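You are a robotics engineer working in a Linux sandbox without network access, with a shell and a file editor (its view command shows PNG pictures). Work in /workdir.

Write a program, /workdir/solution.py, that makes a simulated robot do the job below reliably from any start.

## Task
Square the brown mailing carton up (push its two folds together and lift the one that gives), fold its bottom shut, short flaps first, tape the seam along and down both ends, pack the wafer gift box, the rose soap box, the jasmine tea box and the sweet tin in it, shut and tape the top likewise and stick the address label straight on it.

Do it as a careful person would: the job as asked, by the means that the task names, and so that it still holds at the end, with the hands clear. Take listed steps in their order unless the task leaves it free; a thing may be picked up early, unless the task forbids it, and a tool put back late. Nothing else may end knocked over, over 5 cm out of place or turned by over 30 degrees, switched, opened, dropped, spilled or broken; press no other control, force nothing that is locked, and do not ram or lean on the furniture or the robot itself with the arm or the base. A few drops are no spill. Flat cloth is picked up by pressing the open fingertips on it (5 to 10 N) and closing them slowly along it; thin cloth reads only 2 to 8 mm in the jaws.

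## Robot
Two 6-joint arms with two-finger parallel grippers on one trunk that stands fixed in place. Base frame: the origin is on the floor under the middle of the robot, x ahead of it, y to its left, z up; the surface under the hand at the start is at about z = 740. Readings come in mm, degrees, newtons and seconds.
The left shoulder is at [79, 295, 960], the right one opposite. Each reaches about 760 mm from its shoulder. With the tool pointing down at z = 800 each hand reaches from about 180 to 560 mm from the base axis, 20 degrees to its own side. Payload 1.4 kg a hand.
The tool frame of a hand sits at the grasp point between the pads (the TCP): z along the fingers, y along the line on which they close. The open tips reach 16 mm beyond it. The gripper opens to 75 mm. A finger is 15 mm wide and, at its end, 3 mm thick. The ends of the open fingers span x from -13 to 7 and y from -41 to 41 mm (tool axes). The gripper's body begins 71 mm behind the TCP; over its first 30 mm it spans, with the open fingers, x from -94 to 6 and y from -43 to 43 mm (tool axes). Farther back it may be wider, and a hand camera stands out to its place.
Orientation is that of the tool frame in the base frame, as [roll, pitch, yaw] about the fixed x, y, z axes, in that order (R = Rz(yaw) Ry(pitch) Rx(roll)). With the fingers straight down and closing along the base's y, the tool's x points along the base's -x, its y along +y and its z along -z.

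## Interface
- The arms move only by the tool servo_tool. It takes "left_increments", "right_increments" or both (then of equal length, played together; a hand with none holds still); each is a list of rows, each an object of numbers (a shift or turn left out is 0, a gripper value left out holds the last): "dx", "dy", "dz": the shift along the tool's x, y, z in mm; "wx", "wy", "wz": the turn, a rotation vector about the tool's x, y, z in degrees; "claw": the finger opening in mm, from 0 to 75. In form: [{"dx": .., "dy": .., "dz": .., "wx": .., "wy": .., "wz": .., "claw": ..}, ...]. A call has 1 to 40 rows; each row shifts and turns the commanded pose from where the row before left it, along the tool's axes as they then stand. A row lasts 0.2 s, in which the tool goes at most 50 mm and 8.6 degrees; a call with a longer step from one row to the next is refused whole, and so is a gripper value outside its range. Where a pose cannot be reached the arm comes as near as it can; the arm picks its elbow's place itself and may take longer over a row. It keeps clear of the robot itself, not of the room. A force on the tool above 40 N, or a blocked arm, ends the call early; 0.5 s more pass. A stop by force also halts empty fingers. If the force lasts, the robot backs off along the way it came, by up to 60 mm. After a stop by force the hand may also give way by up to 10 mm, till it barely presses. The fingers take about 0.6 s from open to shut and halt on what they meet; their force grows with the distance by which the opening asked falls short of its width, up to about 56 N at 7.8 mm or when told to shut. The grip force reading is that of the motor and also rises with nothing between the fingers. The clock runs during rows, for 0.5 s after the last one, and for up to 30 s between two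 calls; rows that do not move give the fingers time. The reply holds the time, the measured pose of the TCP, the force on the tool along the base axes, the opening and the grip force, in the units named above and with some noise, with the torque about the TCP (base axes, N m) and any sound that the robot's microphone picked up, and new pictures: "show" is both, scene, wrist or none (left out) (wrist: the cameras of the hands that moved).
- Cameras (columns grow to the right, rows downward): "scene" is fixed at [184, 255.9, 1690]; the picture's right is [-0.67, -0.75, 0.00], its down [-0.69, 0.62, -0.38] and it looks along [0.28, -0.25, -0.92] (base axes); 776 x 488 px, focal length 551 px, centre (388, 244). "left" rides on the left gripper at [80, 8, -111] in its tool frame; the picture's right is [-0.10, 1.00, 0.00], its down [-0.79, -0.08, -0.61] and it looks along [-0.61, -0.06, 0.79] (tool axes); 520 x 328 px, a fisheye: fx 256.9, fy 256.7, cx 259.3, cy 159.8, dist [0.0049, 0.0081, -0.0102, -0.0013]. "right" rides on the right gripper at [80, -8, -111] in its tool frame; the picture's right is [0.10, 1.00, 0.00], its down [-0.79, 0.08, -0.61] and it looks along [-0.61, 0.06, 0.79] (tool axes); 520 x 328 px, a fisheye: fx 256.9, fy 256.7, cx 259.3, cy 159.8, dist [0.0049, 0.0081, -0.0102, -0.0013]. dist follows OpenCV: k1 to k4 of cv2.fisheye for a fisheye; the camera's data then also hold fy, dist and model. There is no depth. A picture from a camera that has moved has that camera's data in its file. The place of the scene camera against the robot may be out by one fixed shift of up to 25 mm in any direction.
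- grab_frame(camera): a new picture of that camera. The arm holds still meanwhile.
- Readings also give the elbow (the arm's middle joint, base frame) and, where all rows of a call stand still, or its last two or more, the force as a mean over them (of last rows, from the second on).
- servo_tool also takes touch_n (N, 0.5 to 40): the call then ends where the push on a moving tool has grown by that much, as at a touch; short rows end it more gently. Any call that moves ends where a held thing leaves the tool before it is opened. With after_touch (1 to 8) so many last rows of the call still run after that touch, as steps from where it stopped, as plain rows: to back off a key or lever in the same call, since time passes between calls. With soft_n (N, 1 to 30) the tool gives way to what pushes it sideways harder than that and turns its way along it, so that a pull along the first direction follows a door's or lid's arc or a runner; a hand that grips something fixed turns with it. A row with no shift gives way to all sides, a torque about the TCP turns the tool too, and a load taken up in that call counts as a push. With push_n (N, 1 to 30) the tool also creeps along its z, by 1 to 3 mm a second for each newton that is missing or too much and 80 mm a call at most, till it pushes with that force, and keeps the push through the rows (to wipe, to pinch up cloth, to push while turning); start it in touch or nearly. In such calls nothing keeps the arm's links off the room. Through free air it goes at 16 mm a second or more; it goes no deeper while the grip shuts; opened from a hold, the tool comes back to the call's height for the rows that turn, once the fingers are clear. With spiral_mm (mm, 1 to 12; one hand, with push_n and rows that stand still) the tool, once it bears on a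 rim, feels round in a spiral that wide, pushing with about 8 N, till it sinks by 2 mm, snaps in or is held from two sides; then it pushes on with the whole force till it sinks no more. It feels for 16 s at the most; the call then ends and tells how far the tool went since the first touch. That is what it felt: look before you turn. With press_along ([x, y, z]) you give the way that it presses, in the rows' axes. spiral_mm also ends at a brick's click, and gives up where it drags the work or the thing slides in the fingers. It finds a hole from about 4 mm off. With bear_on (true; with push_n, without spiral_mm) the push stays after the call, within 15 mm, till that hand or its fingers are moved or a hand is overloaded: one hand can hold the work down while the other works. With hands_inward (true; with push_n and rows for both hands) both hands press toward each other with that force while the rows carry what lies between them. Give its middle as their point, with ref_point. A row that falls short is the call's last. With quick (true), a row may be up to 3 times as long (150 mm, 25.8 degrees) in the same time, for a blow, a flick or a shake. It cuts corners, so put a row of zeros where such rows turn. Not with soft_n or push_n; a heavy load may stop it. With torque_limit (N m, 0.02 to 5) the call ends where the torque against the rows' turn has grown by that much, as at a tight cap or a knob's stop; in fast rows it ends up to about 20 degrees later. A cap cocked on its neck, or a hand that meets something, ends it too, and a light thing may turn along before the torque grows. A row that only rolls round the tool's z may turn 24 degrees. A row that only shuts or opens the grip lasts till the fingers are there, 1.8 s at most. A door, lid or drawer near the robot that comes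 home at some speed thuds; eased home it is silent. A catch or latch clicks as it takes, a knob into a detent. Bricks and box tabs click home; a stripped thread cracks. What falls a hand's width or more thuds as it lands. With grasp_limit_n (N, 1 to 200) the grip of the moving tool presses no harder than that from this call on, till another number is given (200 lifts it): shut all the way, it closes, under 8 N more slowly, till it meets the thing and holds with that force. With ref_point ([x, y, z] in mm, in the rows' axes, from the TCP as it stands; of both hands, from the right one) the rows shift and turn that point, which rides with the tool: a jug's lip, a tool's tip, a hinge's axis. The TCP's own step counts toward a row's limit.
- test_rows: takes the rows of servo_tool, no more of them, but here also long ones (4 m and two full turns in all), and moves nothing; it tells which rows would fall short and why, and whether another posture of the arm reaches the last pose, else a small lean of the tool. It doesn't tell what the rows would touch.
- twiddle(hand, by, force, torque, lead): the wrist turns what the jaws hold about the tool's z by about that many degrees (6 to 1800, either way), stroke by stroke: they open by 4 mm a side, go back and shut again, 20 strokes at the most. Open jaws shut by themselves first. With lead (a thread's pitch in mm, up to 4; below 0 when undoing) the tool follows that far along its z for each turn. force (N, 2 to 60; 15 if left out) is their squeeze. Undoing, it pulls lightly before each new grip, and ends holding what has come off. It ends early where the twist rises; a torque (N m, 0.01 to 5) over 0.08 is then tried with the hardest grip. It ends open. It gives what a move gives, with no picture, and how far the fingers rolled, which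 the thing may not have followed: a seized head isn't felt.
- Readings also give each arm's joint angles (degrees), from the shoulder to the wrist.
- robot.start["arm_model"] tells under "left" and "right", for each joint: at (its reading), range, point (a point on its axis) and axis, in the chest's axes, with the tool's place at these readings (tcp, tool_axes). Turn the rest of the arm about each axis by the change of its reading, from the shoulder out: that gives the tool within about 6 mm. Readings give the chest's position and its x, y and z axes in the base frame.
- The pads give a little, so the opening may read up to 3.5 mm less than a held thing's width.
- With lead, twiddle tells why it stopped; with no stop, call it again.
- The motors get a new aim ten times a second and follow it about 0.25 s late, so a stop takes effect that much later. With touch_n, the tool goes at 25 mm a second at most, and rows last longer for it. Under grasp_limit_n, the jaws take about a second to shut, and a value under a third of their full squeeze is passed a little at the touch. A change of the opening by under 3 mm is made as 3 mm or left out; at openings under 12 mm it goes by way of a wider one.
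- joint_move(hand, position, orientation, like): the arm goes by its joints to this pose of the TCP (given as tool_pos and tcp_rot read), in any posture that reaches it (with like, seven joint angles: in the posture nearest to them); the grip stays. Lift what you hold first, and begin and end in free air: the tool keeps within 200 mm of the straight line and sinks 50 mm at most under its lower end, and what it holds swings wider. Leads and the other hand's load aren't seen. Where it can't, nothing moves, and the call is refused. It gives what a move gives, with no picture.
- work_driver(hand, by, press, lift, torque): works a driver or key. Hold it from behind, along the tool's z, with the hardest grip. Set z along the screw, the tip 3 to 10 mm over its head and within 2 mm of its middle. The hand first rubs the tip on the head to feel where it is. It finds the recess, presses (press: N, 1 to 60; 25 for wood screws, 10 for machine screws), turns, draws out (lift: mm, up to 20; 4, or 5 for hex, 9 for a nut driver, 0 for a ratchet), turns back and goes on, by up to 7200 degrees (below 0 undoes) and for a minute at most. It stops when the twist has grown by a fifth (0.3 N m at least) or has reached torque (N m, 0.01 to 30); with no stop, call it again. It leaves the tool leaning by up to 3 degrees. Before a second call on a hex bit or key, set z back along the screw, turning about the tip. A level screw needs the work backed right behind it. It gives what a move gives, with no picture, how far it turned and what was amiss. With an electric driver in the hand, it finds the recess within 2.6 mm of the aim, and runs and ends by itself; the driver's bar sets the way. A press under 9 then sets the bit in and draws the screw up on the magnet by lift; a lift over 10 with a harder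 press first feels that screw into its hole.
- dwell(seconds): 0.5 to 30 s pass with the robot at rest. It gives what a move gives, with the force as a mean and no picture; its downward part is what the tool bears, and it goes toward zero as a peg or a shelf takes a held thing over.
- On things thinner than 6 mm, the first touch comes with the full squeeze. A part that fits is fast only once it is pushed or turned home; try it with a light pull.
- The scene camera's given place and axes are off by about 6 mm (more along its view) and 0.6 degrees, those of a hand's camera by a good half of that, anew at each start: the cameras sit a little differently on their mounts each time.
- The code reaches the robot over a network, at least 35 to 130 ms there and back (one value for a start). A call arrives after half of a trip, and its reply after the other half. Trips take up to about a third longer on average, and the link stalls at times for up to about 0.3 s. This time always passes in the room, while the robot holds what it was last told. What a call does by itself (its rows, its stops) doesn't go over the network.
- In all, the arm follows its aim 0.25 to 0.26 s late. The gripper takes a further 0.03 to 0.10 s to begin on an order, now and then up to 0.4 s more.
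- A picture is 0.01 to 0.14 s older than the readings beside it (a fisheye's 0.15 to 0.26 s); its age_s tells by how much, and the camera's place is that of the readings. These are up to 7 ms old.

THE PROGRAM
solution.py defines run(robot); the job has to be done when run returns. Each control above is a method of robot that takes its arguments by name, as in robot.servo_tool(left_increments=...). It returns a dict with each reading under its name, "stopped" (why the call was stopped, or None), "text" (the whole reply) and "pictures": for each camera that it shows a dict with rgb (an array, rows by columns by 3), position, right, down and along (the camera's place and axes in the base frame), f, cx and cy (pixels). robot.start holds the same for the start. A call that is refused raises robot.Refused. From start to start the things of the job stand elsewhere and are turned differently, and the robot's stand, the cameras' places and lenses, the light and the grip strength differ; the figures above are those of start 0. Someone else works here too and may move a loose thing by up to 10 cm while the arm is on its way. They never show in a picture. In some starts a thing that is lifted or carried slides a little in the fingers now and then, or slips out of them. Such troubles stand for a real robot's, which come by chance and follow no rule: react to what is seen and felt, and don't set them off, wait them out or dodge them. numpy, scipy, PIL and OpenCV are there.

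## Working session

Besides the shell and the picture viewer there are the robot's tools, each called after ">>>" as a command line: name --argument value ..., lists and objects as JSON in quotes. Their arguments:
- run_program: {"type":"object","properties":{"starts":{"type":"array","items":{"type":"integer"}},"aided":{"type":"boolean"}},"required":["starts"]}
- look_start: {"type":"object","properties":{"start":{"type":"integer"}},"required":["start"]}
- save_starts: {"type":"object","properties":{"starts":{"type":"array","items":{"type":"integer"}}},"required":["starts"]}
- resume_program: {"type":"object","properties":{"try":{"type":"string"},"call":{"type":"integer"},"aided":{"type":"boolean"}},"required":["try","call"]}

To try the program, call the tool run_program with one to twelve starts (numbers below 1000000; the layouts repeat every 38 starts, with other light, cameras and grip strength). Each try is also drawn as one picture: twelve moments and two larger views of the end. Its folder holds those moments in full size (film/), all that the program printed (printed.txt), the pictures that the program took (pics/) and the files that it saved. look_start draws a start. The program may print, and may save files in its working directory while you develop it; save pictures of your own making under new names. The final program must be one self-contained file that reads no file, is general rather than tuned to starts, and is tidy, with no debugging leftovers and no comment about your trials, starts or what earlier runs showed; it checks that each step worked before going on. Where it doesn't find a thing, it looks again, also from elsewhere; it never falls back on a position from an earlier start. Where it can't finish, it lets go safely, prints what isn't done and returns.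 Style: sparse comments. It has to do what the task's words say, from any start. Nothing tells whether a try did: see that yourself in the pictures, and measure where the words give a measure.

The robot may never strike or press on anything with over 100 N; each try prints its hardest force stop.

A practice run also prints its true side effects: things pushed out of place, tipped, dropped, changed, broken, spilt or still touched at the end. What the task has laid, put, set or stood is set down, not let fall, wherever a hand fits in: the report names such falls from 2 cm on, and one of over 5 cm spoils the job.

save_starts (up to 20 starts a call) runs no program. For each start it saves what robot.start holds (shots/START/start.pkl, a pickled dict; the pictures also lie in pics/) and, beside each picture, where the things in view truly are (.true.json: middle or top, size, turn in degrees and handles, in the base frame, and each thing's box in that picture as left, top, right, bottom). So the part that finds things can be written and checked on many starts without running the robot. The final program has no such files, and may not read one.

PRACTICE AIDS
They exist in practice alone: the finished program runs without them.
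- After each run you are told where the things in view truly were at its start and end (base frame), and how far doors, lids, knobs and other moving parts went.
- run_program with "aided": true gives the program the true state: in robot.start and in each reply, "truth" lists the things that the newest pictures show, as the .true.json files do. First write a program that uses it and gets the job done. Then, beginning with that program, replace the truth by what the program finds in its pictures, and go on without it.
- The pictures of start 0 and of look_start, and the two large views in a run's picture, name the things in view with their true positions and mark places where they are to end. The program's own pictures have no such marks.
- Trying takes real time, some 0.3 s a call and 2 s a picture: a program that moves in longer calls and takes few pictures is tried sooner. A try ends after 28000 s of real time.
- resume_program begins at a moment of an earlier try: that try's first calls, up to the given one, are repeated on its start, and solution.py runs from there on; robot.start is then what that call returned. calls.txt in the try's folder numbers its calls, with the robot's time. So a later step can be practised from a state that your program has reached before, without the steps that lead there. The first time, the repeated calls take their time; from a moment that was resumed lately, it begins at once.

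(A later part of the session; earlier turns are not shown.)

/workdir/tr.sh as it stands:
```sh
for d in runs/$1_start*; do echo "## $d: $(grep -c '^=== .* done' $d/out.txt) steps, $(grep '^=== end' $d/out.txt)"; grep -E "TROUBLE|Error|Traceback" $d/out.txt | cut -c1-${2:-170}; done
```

>>> run_program --starts '[0,6,18,27,29,9]' --aided true

```text
start 0: the program ran to its end; ended at 737 s after 439 calls; force stops 0; side effects: none; picture: runs/062_start0/film.png
truly, at the start (base frame, mm): wafer gift box middle [612.0, 263.0, 757.0], turned 159.0 degrees; brown mailing carton inside top [342.0, 15.0, 818.0], turned -107.0 degrees; rose soap box middle [601.0, -78.0, 755.0], turned -165.0 degrees; jasmine tea box middle [581.0, 135.0, 759.0], turned 31.0 degrees; sweet tin middle [616.0, 22.0, 757.0], turned 54.0 degrees; address label middle [376.0, 350.0, 815.0], turned -86.0 degrees; brown mailing carton back wall middle [340.0, -141.0, 751.0], turned to 178.0 degrees (shut 90.0, open 0.0); brown mailing carton back bottom flap middle [255.0, -115.0, 751.0], turned to 0.0 degrees (shut 90.0, open 0.0); label feeder middle [402.0, 352.0, 777.0], turned -86.0 degrees; brown mailing carton back top flap middle [425.0, -167.0, 751.0], turned to 0.0 degrees (shut 90.0, open 0.0); brown mailing carton front bottom flap middle [300.0, 28.0, 742.0], turned to 0.0 degrees (shut 90.0, open 0.0); brown mailing carton left wall middle [394.0, 31.0, 748.0], turned to 2.0 degrees (shut 90.0, open 0.0); brown mailing carton left bottom flap middle [312.0, 56.0, 748.0], turned to 0.0 degrees (shut 90.0, open 0.0); brown mailing carton front top flap middle [470.0, -24.0, 742.0], turned to 0.0 degrees (shut 90.0, open 0.0); brown mailing carton left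 top flap middle [475.0, 6.0, 748.0], turned to 0.0 degrees (shut 90.0, open 0.0); red tape gun middle [500.0, -383.0, 769.0], turned 11.0 degrees
truly, at the end (base frame, mm): brown mailing carton middle [477.0, -15.0, 792.0], turned -61.0 degrees; wafer gift box middle [401.0, -116.0, 764.0], turned 121.0 degrees; brown mailing carton inside top [410.0, -52.0, 748.0], turned -61.0 degrees; rose soap box middle [356.0, -21.0, 762.0], turned -68.0 degrees; jasmine tea box middle [426.0, 20.0, 766.0], turned 118.0 degrees; sweet tin middle [616.0, 22.0, 757.0], turned 54.0 degrees; address label middle [376.0, 350.0, 815.0], turned -86.0 degrees; label feeder middle [402.0, 352.0, 777.0], turned -86.0 degrees; red tape gun middle [482.0, -358.0, 769.0], turned 59.0 degrees; brown mailing carton right top flap middle [462.0, -148.0, 877.0], turned to 0.1 degrees (shut 90.0, open 0.0); brown mailing carton back top flap middle [342.0, -94.0, 881.0], turned to -3.5 degrees (shut 90.0, open 0.0); brown mailing carton right wall middle [462.0, -148.0, 792.0], turned to 88.3 degrees (shut 90.0, open 0.0); brown mailing carton back wall middle [344.0, -93.0, 792.0], turned to 91.7 degrees (shut 90.0, open 0.0); brown mailing carton left top flap middle [359.0, 39.0, 877.0], turned to -0.0 degrees (shut 90.0, open 0.0); brown mailing carton right bottom flap middle [443.0, -115.0, 746.0], turned to 89.9 degrees (shut 90.0, open 0.0); brown mailing carton left wall middle [359.0, 39.0, 792.0], turned to 88.3 degrees (shut 90.0, open 0.0)
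truly, parts that move: brown mailing carton back wall turns from 90 (shut) to 0 (open) degrees: 178 at the start, 45 to 178 on the way, 91.7 at the end; brown mailing carton back bottom flap turns from 90 (shut) to 0 (open) degrees: 0 at the start, -19.4 to 90.3 on the way, 90.2 at the end; brown mailing carton back top flap turns from 90 (shut) to 0 (open) degrees: 0 at the start, -18.5 to 1.7 on the way, -3.5 at the end; brown mailing carton front bottom flap turns from 90 (shut) to 0 (open) degrees: 0 at the start, -1.1 to 90.3 on the way, 90.2 at the end; brown mailing carton left wall turns from 90 (shut) to 0 (open) degrees: 2 at the start, 2 to 135 on the way, 88.3 at the end; brown mailing carton left bottom flap turns from 90 (shut) to 0 (open) degrees: 0 at the start, -0.5 to 144.3 on the way, 89.9 at the end; brown mailing carton front top flap turns from 90 (shut) to 0 (open) degrees: 0 at the start, -2.4 to 4.8 on the way, 1.3 at the end; brown mailing carton left top flap turns from 90 (shut) to 0 (open) degrees: 0 at the start, 0 to 0 on the way, -0 at the end

start 6: the program ran to its end; ended at 546 s after 305 calls; force stops 0; side effects: none; picture: runs/062_start6/film.png
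truly, at the start (base frame, mm): brown mailing carton middle [457.0, 31.0, 742.0], turned -99.0 degrees; wafer gift box middle [629.0, 241.0, 757.0], turned 99.0 degrees; brown mailing carton inside top [413.0, 38.0, 818.0], turned -99.0 degrees; rose soap box middle [648.0, -42.0, 755.0], turned 106.0 degrees; jasmine tea box middle [652.0, 75.0, 759.0], turned -7.0 degrees; sweet tin middle [621.0, -165.0, 757.0], turned -126.0 degrees; address label middle [407.0, 268.0, 815.0], turned -96.0 degrees; red tape gun middle [514.0, -357.0, 769.0], turned 20.0 degrees; label feeder middle [433.0, 266.0, 777.0], turned -96.0 degrees; brown mailing carton right bottom flap middle [344.0, -133.0, 744.0], turned to -0.0 degrees (shut 90.0, open 0.0); brown mailing carton right wall middle [428.0, -147.0, 744.0], turned to 2.0 degrees (shut 90.0, open 0.0); brown mailing carton back bottom flap middle [345.0, -103.0, 751.0], turned to 0.0 degrees (shut 90.0, open 0.0); brown mailing carton back wall middle [433.0, -117.0, 751.0], turned to 178.0 degrees (shut 90.0, open 0.0)
truly, at the end (base frame, mm): brown mailing carton middle [353.0, -96.0, 792.0], turned 123.0 degrees; wafer gift box middle [420.0, 126.0, 757.0], turned 180.0 degrees; brown mailing carton inside top [418.0, -55.0, 748.0], turned 123.0 degrees; rose soap box middle [648.0, -42.0, 755.0], turned 106.0 degrees; jasmine tea box middle [652.0, 75.0, 759.0], turned -7.0 degrees; sweet tin middle [621.0, -165.0, 757.0], turned -126.0 degrees; address label middle [407.0, 268.0, 815.0], turned -96.0 degrees; label feeder middle [433.0, 266.0, 777.0], turned -96.0 degrees; red tape gun middle [447.0, -313.0, 769.0], turned 57.0 degrees; brown mailing carton front top flap middle [354.0, -96.0, 881.0],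 turned to 1.2 degrees (shut 90.0, open 0.0); brown mailing carton left top flap middle [474.0, -141.0, 877.0], turned to 1.2 degrees (shut 90.0, open 0.0); brown mailing carton left wall middle [474.0, -142.0, 792.0], turned to 87.4 degrees (shut 90.0, open 0.0); brown mailing carton right top flap middle [358.0, 38.0, 877.0], turned to 0.0 degrees (shut 90.0, open 0.0); brown mailing carton left bottom flap middle [452.0, -111.0, 746.0], turned to 90.0 degrees (shut 90.0, open 0.0); brown mailing carton front bottom flap middle [385.0, -76.0, 742.0], turned to 90.2 degrees (shut 90.0, open 0.0); brown mailing carton right wall middle [358.0, 38.0, 792.0], turned to 87.4 degrees (shut 90.0, open 0.0)
truly, parts that move: brown mailing carton right bottom flap turns from 90 (shut) to 0 (open) degrees: -0 at the start, -0.5 to 147.1 on the way, 90 at the end; brown mailing carton right wall turns from 90 (shut) to 0 (open) degrees: 2 at the start, 2 to 135 on the way, 87.4 at the end; brown mailing carton back bottom flap turns from 90 (shut) to 0 (open) degrees: 0 at the start, -18.8 to 90.3 on the way, 90.3 at the end; brown mailing carton back wall turns from 90 (shut) to 0 (open) degrees: 178 at the start, 45 to 178 on the way, 92.6 at the end; brown mailing carton left bottom flap turns from 90 (shut) to 0 (open) degrees: 0 at the start, -0.1 to 145.2 on the way, 90 at the end; brown mailing carton front bottom flap turns from 90 (shut) to 0 (open) degrees: 0 at the start, 0 to 90.3 on the way, 90.2 at the end; brown mailing carton left wall turns from 90 (shut) to 0 (open) degrees: 2 at the start, 2 to 135 on the way, 87.4 at the end; brown mailing carton back top flap turns from 90 (shut) to 0 (open) degrees: 0 at the start, -18.9 to 1.2 on the way, -3.8 at the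 end

start 18: the program ran to its end; ended at 372 s after 171 calls; force stops 0; side effects: parcel front bottom is still touched; picture: runs/062_start18/film.png
truly, at the start (base frame, mm): brown mailing carton middle [451.0, -43.0, 742.0], turned -88.0 degrees; wafer gift box middle [659.0, 250.0, 757.0], turned -124.0 degrees; brown mailing carton inside top [407.0, -44.0, 818.0], turned -88.0 degrees; rose soap box middle [683.0, -125.0, 755.0], turned 46.0 degrees; jasmine tea box middle [709.0, 78.0, 759.0], turned -91.0 degrees; sweet tin middle [655.0, -288.0, 757.0], turned 108.0 degrees; address label middle [442.0, 243.0, 815.0], turned -100.0 degrees; red tape gun middle [537.0, -476.0, 769.0], turned 2.0 degrees; label feeder middle [468.0, 239.0, 777.0], turned -100.0 degrees; brown mailing carton right bottom flap middle [371.0, -226.0, 744.0], turned to -0.0 degrees (shut 90.0, open 0.0); brown mailing carton back bottom flap middle [367.0, -196.0, 751.0], turned to 0.0 degrees (shut 90.0, open 0.0); brown mailing carton right wall middle [456.0, -223.0, 744.0], turned to 2.0 degrees (shut 90.0, open 0.0); brown mailing carton back wall middle [455.0, -193.0, 751.0], turned to 178.0 degrees (shut 90.0, open 0.0)
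truly, at the end (base frame, mm): brown mailing carton middle [190.0, -95.0, 801.0], turned -90.0 degrees; wafer gift box middle [659.0, 250.0, 757.0], turned -124.0 degrees; brown mailing carton inside top [232.0, -93.0, 879.0], turned -90.0 degrees; rose soap box middle [683.0, -125.0, 755.0], turned 46.0 degrees; jasmine tea box middle [709.0, 78.0, 759.0], turned -91.0 degrees; sweet tin middle [655.0, -288.0, 757.0], turned 108.0 degrees; address label middle [442.0, 243.0, 815.0], turned -100.0 degrees; brown mailing carton right wall middle [255.0, -203.0, 844.0], turned to 88.7 degrees (shut 90.0, open 0.0); brown mailing carton right bottom flap middle [231.0, -164.0, 884.0], turned to 88.1 degrees (shut 90.0, open 0.0); brown mailing carton right top flap middle [300.0, -205.0, 772.0], turned to -0.2 degrees (shut 90.0, open 0.0); red tape gun middle [511.0, -421.0, 769.0], turned 45.0 degrees; label feeder middle [468.0, 239.0, 777.0], turned -100.0 degrees; brown mailing carton back bottom flap middle [256.0, -96.0, 929.0], turned to 52.8 degrees (shut 90.0, open 0.0); brown mailing carton back wall middle [321.0, -97.0, 882.0], turned to 91.3 degrees (shut 90.0, open 0.0); brown mailing carton front bottom flap middle [158.0, -93.0, 881.0], turned to 23.3 degrees (shut 90.0, open 0.0); brown mailing carton back top flap middle [368.0, -99.0, 807.0], turned to -0.7 degrees (shut 90.0, open 0.0)
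truly, parts that move: brown mailing carton right bottom flap turns from 90 (shut) to 0 (open) degrees: -0 at the start, -0.6 to 146.5 on the way, 88.1 at the end; brown mailing carton back bottom flap turns from 90 (shut) to 0 (open) degrees: 0 at the start, -17.8 to 90.3 on the way, 52.8 at the end; brown mailing carton right wall turns from 90 (shut) to 0 (open) degrees: 2 at the start, 2 to 135 on the way, 88.7 at the end; brown mailing carton back wall turns from 90 (shut) to 0 (open) degrees: 178 at the start, 45 to 178 on the way, 91.3 at the end; brown mailing carton front bottom flap turns from 90 (shut) to 0 (open) degrees: 0 at the start, -1.4 to 43.8 on the way, 23.3 at the end; brown mailing carton left bottom flap turns from 90 (shut) to 0 (open) degrees: 0 at the start, -0.2 to 144.5 on the way, 86.3 at the end; brown mailing carton left wall turns from 90 (shut) to 0 (open) degrees: 2 at the start, 2 to 135 on the way, 88.7 at the end; brown mailing carton back top flap turns from 90 (shut) to 0 (open) degrees: 0 at the start, -1.7 to 1.9 on the way, -0.7 at the end

start 27: the program ran to its end; ended at 354 s after 162 calls; force stops 0; side effects: none; picture: runs/062_start27/film.png
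truly, at the start (base frame, mm): brown mailing carton middle [393.0, -112.0, 742.0], turned -87.0 degrees; wafer gift box middle [608.0, 229.0, 757.0], turned 62.0 degrees; brown mailing carton inside top [349.0, -114.0, 818.0], turned -87.0 degrees; rose soap box middle [608.0, -177.0, 755.0], turned 175.0 degrees; jasmine tea box middle [591.0, -55.0, 759.0], turned -50.0 degrees; sweet tin middle [630.0, -274.0, 757.0], turned 178.0 degrees; address label middle [343.0, 267.0, 815.0], turned -98.0 degrees; brown mailing carton back bottom flap middle [312.0, -266.0, 751.0], turned to 0.0 degrees (shut 90.0, open 0.0); brown mailing carton back wall middle [401.0, -262.0, 751.0], turned to 178.0 degrees (shut 90.0, open 0.0); brown mailing carton front bottom flap middle [305.0, -117.0, 742.0], turned to 0.0 degrees (shut 90.0, open 0.0); brown mailing carton left bottom flap middle [307.0, -86.0, 748.0], turned to 0.0 degrees (shut 90.0, open 0.0); label feeder middle [368.0, 263.0, 777.0], turned -98.0 degrees; brown mailing carton back top flap middle [489.0, -258.0, 751.0], turned to 0.0 degrees (shut 90.0, open 0.0); brown mailing carton left wall middle [392.0, -82.0, 748.0], turned to 2.0 degrees (shut 90.0, open 0.0); brown mailing carton front top flap middle [482.0, -108.0, 742.0], turned to 0.0 degrees (shut 90.0, open 0.0); brown mailing carton left top flap middle [477.0, -78.0, 748.0], turned to 0.0 degrees (shut 90.0, open 0.0)
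truly, at the end (base frame, mm): brown mailing carton middle [531.0, 224.0, 951.0], turned -22.0 degrees; brown mailing carton inside top [531.0, 268.0, 874.0], turned -22.0 degrees; rose soap box middle [608.0, -177.0, 755.0], turned 175.0 degrees; jasmine tea box middle [603.0, -40.0, 759.0], turned -76.0 degrees; sweet tin middle [630.0, -274.0, 757.0], turned 178.0 degrees; address label middle [343.0, 267.0, 815.0], turned -98.0 degrees; brown mailing carton left wall middle [420.0, 265.0, 897.0], turned to 88.1 degrees (shut 90.0, open 0.0); brown mailing carton left bottom flap middle [473.0, 298.0, 888.0], turned to 84.1 degrees (shut 90.0, open 0.0); brown mailing carton left top flap middle [390.0, 186.0, 901.0], turned to 0.8 degrees (shut 90.0, open 0.0); label feeder middle [368.0, 263.0, 777.0], turned -98.0 degrees; red tape gun middle [442.0, -451.0, 769.0], turned 30.0 degrees; brown mailing carton front bottom flap middle [563.0, 307.0, 947.0], turned to -1.0 degrees (shut 90.0, open 0.0); brown mailing carton back bottom flap middle [537.0, 307.0, 808.0], turned to 19.8 degrees (shut 90.0, open 0.0); brown mailing carton back wall middle [503.0, 227.0, 800.0], turned to 91.9 degrees (shut 90.0, open 0.0); brown mailing carton front top flap middle [500.0, 142.0, 961.0], turned to -8.8 degrees (shut 90.0, open 0.0); brown mailing carton right bottom flap middle [597.0, 246.0, 858.0], turned to 86.6 degrees (shut 90.0, open 0.0)
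truly, parts that move: brown mailing carton back bottom flap turns from 90 (shut) to 0 (open) degrees: 0 at the start, -19.6 to 58.6 on the way, 19.8 at the end; brown mailing carton back wall turns from 90 (shut) to 0 (open) degrees: 178 at the start, 45 to 178 on the way, 91.9 at the end; brown mailing carton front bottom flap turns from 90 (shut) to 0 (open) degrees: 0 at the start, -5.1 to 3.4 on the way, -1 at the end; brown mailing carton left bottom flap turns from 90 (shut) to 0 (open) degrees: 0 at the start, 0 to 144.6 on the way, 84.1 at the end; brown mailing carton back top flap turns from 90 (shut) to 0 (open) degrees: 0 at the start, -0.4 to 2.4 on the way, -0.4 at the end; brown mailing carton left wall turns from 90 (shut) to 0 (open) degrees: 2 at the start, 2 to 135 on the way, 88.1 at the end; brown mailing carton front top flap turns from 90 (shut) to 0 (open) degrees: 0 at the start, -21.7 to 2.7 on the way, -8.8 at the end; brown mailing carton left top flap turns from 90 (shut) to 0 (open) degrees: 0 at the start, -1.4 to 5.2 on the way, 0.8 at the end

start 29: the program ran to its end; ended at 1144 s after 603 calls; force stops 0; side effects: none; picture: runs/062_start29/film.png
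truly, at the start (base frame, mm): brown mailing carton middle [459.0, -44.0, 742.0], turned -95.0 degrees; wafer gift box middle [689.0, 221.0, 757.0], turned -36.0 degrees; brown mailing carton inside top [415.0, -40.0, 818.0], turned -95.0 degrees; rose soap box middle [647.0, -58.0, 755.0], turned -37.0 degrees; jasmine tea box middle [654.0, 109.0, 759.0], turned -11.0 degrees; sweet tin middle [629.0, -300.0, 757.0], turned 24.0 degrees; address label middle [413.0, 216.0, 815.0], turned -95.0 degrees; brown mailing carton back bottom flap middle [356.0, -185.0, 751.0], turned to 0.0 degrees (shut 90.0, open 0.0); brown mailing carton back wall middle [445.0, -194.0, 751.0], turned to 178.0 degrees (shut 90.0, open 0.0); brown mailing carton front bottom flap middle [371.0, -36.0, 742.0], turned to 0.0 degrees (shut 90.0, open 0.0); brown mailing carton left bottom flap middle [377.0, -6.0, 748.0], turned to 0.0 degrees (shut 90.0, open 0.0); brown mailing carton back top flap middle [533.0, -202.0, 751.0], turned to 0.0 degrees (shut 90.0, open 0.0); brown mailing carton left wall middle [462.0, -14.0, 748.0], turned to 2.0 degrees (shut 90.0, open 0.0); brown mailing carton front top flap middle [547.0, -53.0, 742.0], turned to 0.0 degrees (shut 90.0, open 0.0); brown mailing carton left top flap middle [546.0, -22.0, 748.0], turned to 0.0 degrees (shut 90.0, open 0.0); red tape gun middle [434.0, -455.0, 769.0], turned 5.0 degrees
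truly, at the end (base frame, mm): brown mailing carton middle [336.0, -69.0, 792.0], turned 105.0 degrees; address label middle [388.0, -55.0, 845.0], turned -165.0 degrees; red tape gun middle [445.0, -455.0, 769.0], turned -1.0 degrees; label feeder middle [439.0, 214.0, 777.0], turned -95.0 degrees; brown mailing carton left wall middle [439.0, -150.0, 792.0], turned to 88.8 degrees (shut 90.0, open 0.0); brown mailing carton left top flap middle [428.0, -113.0, 839.0], turned to 90.0 degrees (shut 90.0, open 0.0); brown mailing carton front top flap middle [373.0, -59.0, 843.0], turned to 90.3 degrees (shut 90.0, open 0.0); brown mailing carton right wall middle [382.0, 56.0, 792.0], turned to 88.8 degrees (shut 90.0, open 0.0); brown mailing carton back top flap middle [447.0, -35.0, 843.0], turned to 90.2 degrees (shut 90.0, open 0.0); brown mailing carton right top flap middle [392.0, 19.0, 839.0], turned to 90.0 degrees (shut 90.0, open 0.0)
truly, parts that move: brown mailing carton back bottom flap turns from 90 (shut) to 0 (open) degrees: 0 at the start, -17.5 to 90.3 on the way, 90 at the end; brown mailing carton back wall turns from 90 (shut) to 0 (open) degrees: 178 at the start, 45 to 178 on the way, 91.2 at the end; brown mailing carton front bottom flap turns from 90 (shut) to 0 (open) degrees: 0 at the start, 0 to 90.3 on the way, 90 at the end; brown mailing carton left bottom flap turns from 90 (shut) to 0 (open) degrees: 0 at the start, 0 to 144.8 on the way, 89.8 at the end; brown mailing carton back top flap turns from 90 (shut) to 0 (open) degrees: 0 at the start, -18.1 to 90.3 on the way, 90.2 at the end; brown mailing carton left wall turns from 90 (shut) to 0 (open) degrees: 2 at the start, 2 to 135 on the way, 88.8 at the end; brown mailing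 carton front top flap turns from 90 (shut) to 0 (open) degrees: 0 at the start, -1.2 to 90.3 on the way, 90.3 at the end; brown mailing carton left top flap turns from 90 (shut) to 0 (open) degrees: 0 at the start, -0.5 to 134.3 on the way, 90 at the end

start 9: the program ran to its end; ended at 619 s after 237 calls; force stops 0; side effects: none; picture: runs/062_start9/film.png
truly, at the start (base frame, mm): wafer gift box middle [592.0, 66.0, 757.0], turned 60.0 degrees; brown mailing carton inside top [350.0, -167.0, 818.0], turned -104.0 degrees; rose soap box middle [573.0, -224.0, 755.0], turned 109.0 degrees; jasmine tea box middle [608.0, -101.0, 759.0], turned -169.0 degrees; sweet tin middle [551.0, -351.0, 757.0], turned 140.0 degrees; address label middle [421.0, 175.0, 815.0], turned -76.0 degrees; brown mailing carton back wall middle [357.0, -323.0, 751.0], turned to 178.0 degrees (shut 90.0, open 0.0); brown mailing carton back bottom flap middle [271.0, -302.0, 751.0], turned to 0.0 degrees (shut 90.0, open 0.0); brown mailing carton front bottom flap middle [307.0, -156.0, 742.0], turned to 0.0 degrees (shut 90.0, open 0.0); brown mailing carton back top flap middle [443.0, -344.0, 751.0], turned to 0.0 degrees (shut 90.0, open 0.0); brown mailing carton left wall middle [400.0, -148.0, 748.0], turned to 2.0 degrees (shut 90.0, open 0.0); brown mailing carton left bottom flap middle [318.0, -128.0, 748.0], turned to 0.0 degrees (shut 90.0, open 0.0); brown mailing carton front top flap middle [479.0, -199.0, 742.0], turned to 0.0 degrees (shut 90.0, open 0.0); brown mailing carton left top flap middle [483.0, -169.0, 748.0], turned to 0.0 degrees (shut 90.0, open 0.0); label feeder middle [447.0, 182.0, 777.0], turned -76.0 degrees;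 red tape gun middle [367.0, -520.0, 769.0], turned -2.0 degrees
truly, at the end (base frame, mm): brown mailing carton middle [355.0, -58.0, 849.0], turned 13.0 degrees; wafer gift box middle [592.0, 66.0, 757.0], turned 60.0 degrees; brown mailing carton inside top [419.0, 3.0, 845.0], turned 13.0 degrees; rose soap box middle [577.0, -224.0, 755.0], turned 106.0 degrees; jasmine tea box middle [630.0, -96.0, 759.0], turned 171.0 degrees; sweet tin middle [551.0, -351.0, 757.0], turned 140.0 degrees; address label middle [421.0, 175.0, 815.0], turned -76.0 degrees; brown mailing carton right wall middle [434.0, -39.0, 955.0], turned to 87.5 degrees (shut 90.0, open 0.0); brown mailing carton right top flap middle [452.0, -118.0, 938.0], turned to 27.7 degrees (shut 90.0, open 0.0); brown mailing carton right bottom flap middle [423.0, 7.0, 917.0], turned to 88.2 degrees (shut 90.0, open 0.0); brown mailing carton front top flap middle [371.0, -145.0, 849.0], turned to -6.2 degrees (shut 90.0, open 0.0); brown mailing carton front bottom flap middle [334.0, 28.0, 849.0], turned to -1.1 degrees (shut 90.0, open 0.0); brown mailing carton back bottom flap middle [467.0, 55.0, 849.0], turned to 29.6 degrees (shut 90.0, open 0.0); brown mailing carton back top flap middle [524.0, -109.0, 848.0], turned to 0.4 degrees (shut 90.0, open 0.0); brown mailing carton back wall middle [504.0, -23.0, 848.0], turned to 92.5 degrees (shut 90.0, open 0.0); brown mailing carton left bottom flap middle [414.0, 7.0, 780.0], turned to 86.1 degrees (shut 90.0, open 0.0)
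truly, parts that move: brown mailing carton back wall turns from 90 (shut) to 0 (open) degrees: 178 at the start, 45 to 178 on the way, 92.5 at the end; brown mailing carton back bottom flap turns from 90 (shut) to 0 (open) degrees: 0 at the start, -19.2 to 59.8 on the way, 29.6 at the end; brown mailing carton front bottom flap turns from 90 (shut) to 0 (open) degrees: 0 at the start, -6.8 to 11.1 on the way, -1.1 at the end; brown mailing carton back top flap turns from 90 (shut) to 0 (open) degrees: 0 at the start, -0.3 to 1.2 on the way, 0.4 at the end; brown mailing carton left wall turns from 90 (shut) to 0 (open) degrees: 2 at the start, 2 to 135 on the way, 88.6 at the end; brown mailing carton left bottom flap turns from 90 (shut) to 0 (open) degrees: 0 at the start, -0.1 to 144.6 on the way, 86.1 at the end; brown mailing carton front top flap turns from 90 (shut) to 0 (open) degrees: 0 at the start, -21.6 to 2.5 on the way, -6.2 at the end; brown mailing carton left top flap turns from 90 (shut) to 0 (open) degrees: 0 at the start, 0 to 5.4 on the way, 1.2 at the end
```

```bash
cd /workdir && ls && wc -l src/*.py && sh tr.sh 062
```

```text
cp.py
crop.py
dall.sh
dev.py
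dry.py
ed.py
kin.py
lay.py
layouts.pkl
mont.py
o.sh
old
order.txt
ov.py
pics
rd.py
runs
s.sh
shots
show.py
solution.py
src
start0
t.sh
tr.sh
ts.py
up.py
v
xb.py
   174 src/arms.py
   203 src/base.py
   245 src/bench.py
   211 src/cam.py
   413 src/carton.py
   111 src/dbg.py
   149 src/eyes.py
    56 src/job.py
   134 src/label.py
    79 src/pack.py
    98 src/room.py
   136 src/shapes.py
   142 src/tape.py
    51 src/truth.py
     1 src/x.py
  2203 total
## runs/062_start0: 10 steps, === end at call 439 (no readings)
=== TROUBLE in pack: the left hand cannot reach its place [look/park/travel] at call 399 (no readings)
=== TROUBLE in pack: the left hand cannot reach its place [look/park/travel] at call 413 (no readings)
=== TROUBLE in pack: the left hand cannot reach its place [look/park/travel] at call 426 (no readings)
=== TROUBLE in pack: the left hand cannot reach its place [look/park/travel] at call 439 (no readings)
## runs/062_start18: 4 steps, === end at call 171 (no readings)
=== TROUBLE in seal: stopped in row 5 (right hand): the held thing left the tool; the commanded pose is now the measured one [fold_long] at call 96
=== TROUBLE in seal: the tape did not take [tack] at call 148
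=== TROUBLE in seal: the left hand cannot reach its place [flaps/carton/look/park/travel] at call 164 (no readings)
=== TROUBLE in seal: the left hand cannot reach its place [flaps/carton/look/park/travel] at call 171 (no readings)
## runs/062_start27: 4 steps, === end at call 162 (no readings)
=== TROUBLE in seal: the tape did not take [tack] at call 130
=== TROUBLE in seal: the left hand cannot reach its place [flaps/carton/look/park/travel] at call 146 (no readings)
=== TROUBLE in seal: the left hand cannot reach its place [flaps/carton/look/park/travel] at call 154 (no readings)
=== TROUBLE in seal: the left hand cannot reach its place [flaps/carton/look/park/travel] at call 162 (no readings)
## runs/062_start29: 16 steps, === end at call 603
## runs/062_start6: 7 steps, === end at call 305 (no readings)
=== TROUBLE in pack: the left hand cannot reach its place [pick/look/park/travel] at call 284 (no readings)
=== TROUBLE in pack: the left hand cannot reach its place [bring/look/park/travel] at call 291 (no readings)
=== TROUBLE in pack: the left hand cannot reach its place [bring/look/park/travel] at call 298 (no readings)
=== TROUBLE in pack: the left hand cannot reach its place [bring/look/park/travel] at call 305 (no readings)
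## runs/062_start9: 4 steps, === end at call 237
=== TROUBLE in seal: the tape did not take [tack] at call 130
=== TROUBLE in seal: the flap is not in the fingers [fold_long] at call 205
TROUBLE: too many rounds
```

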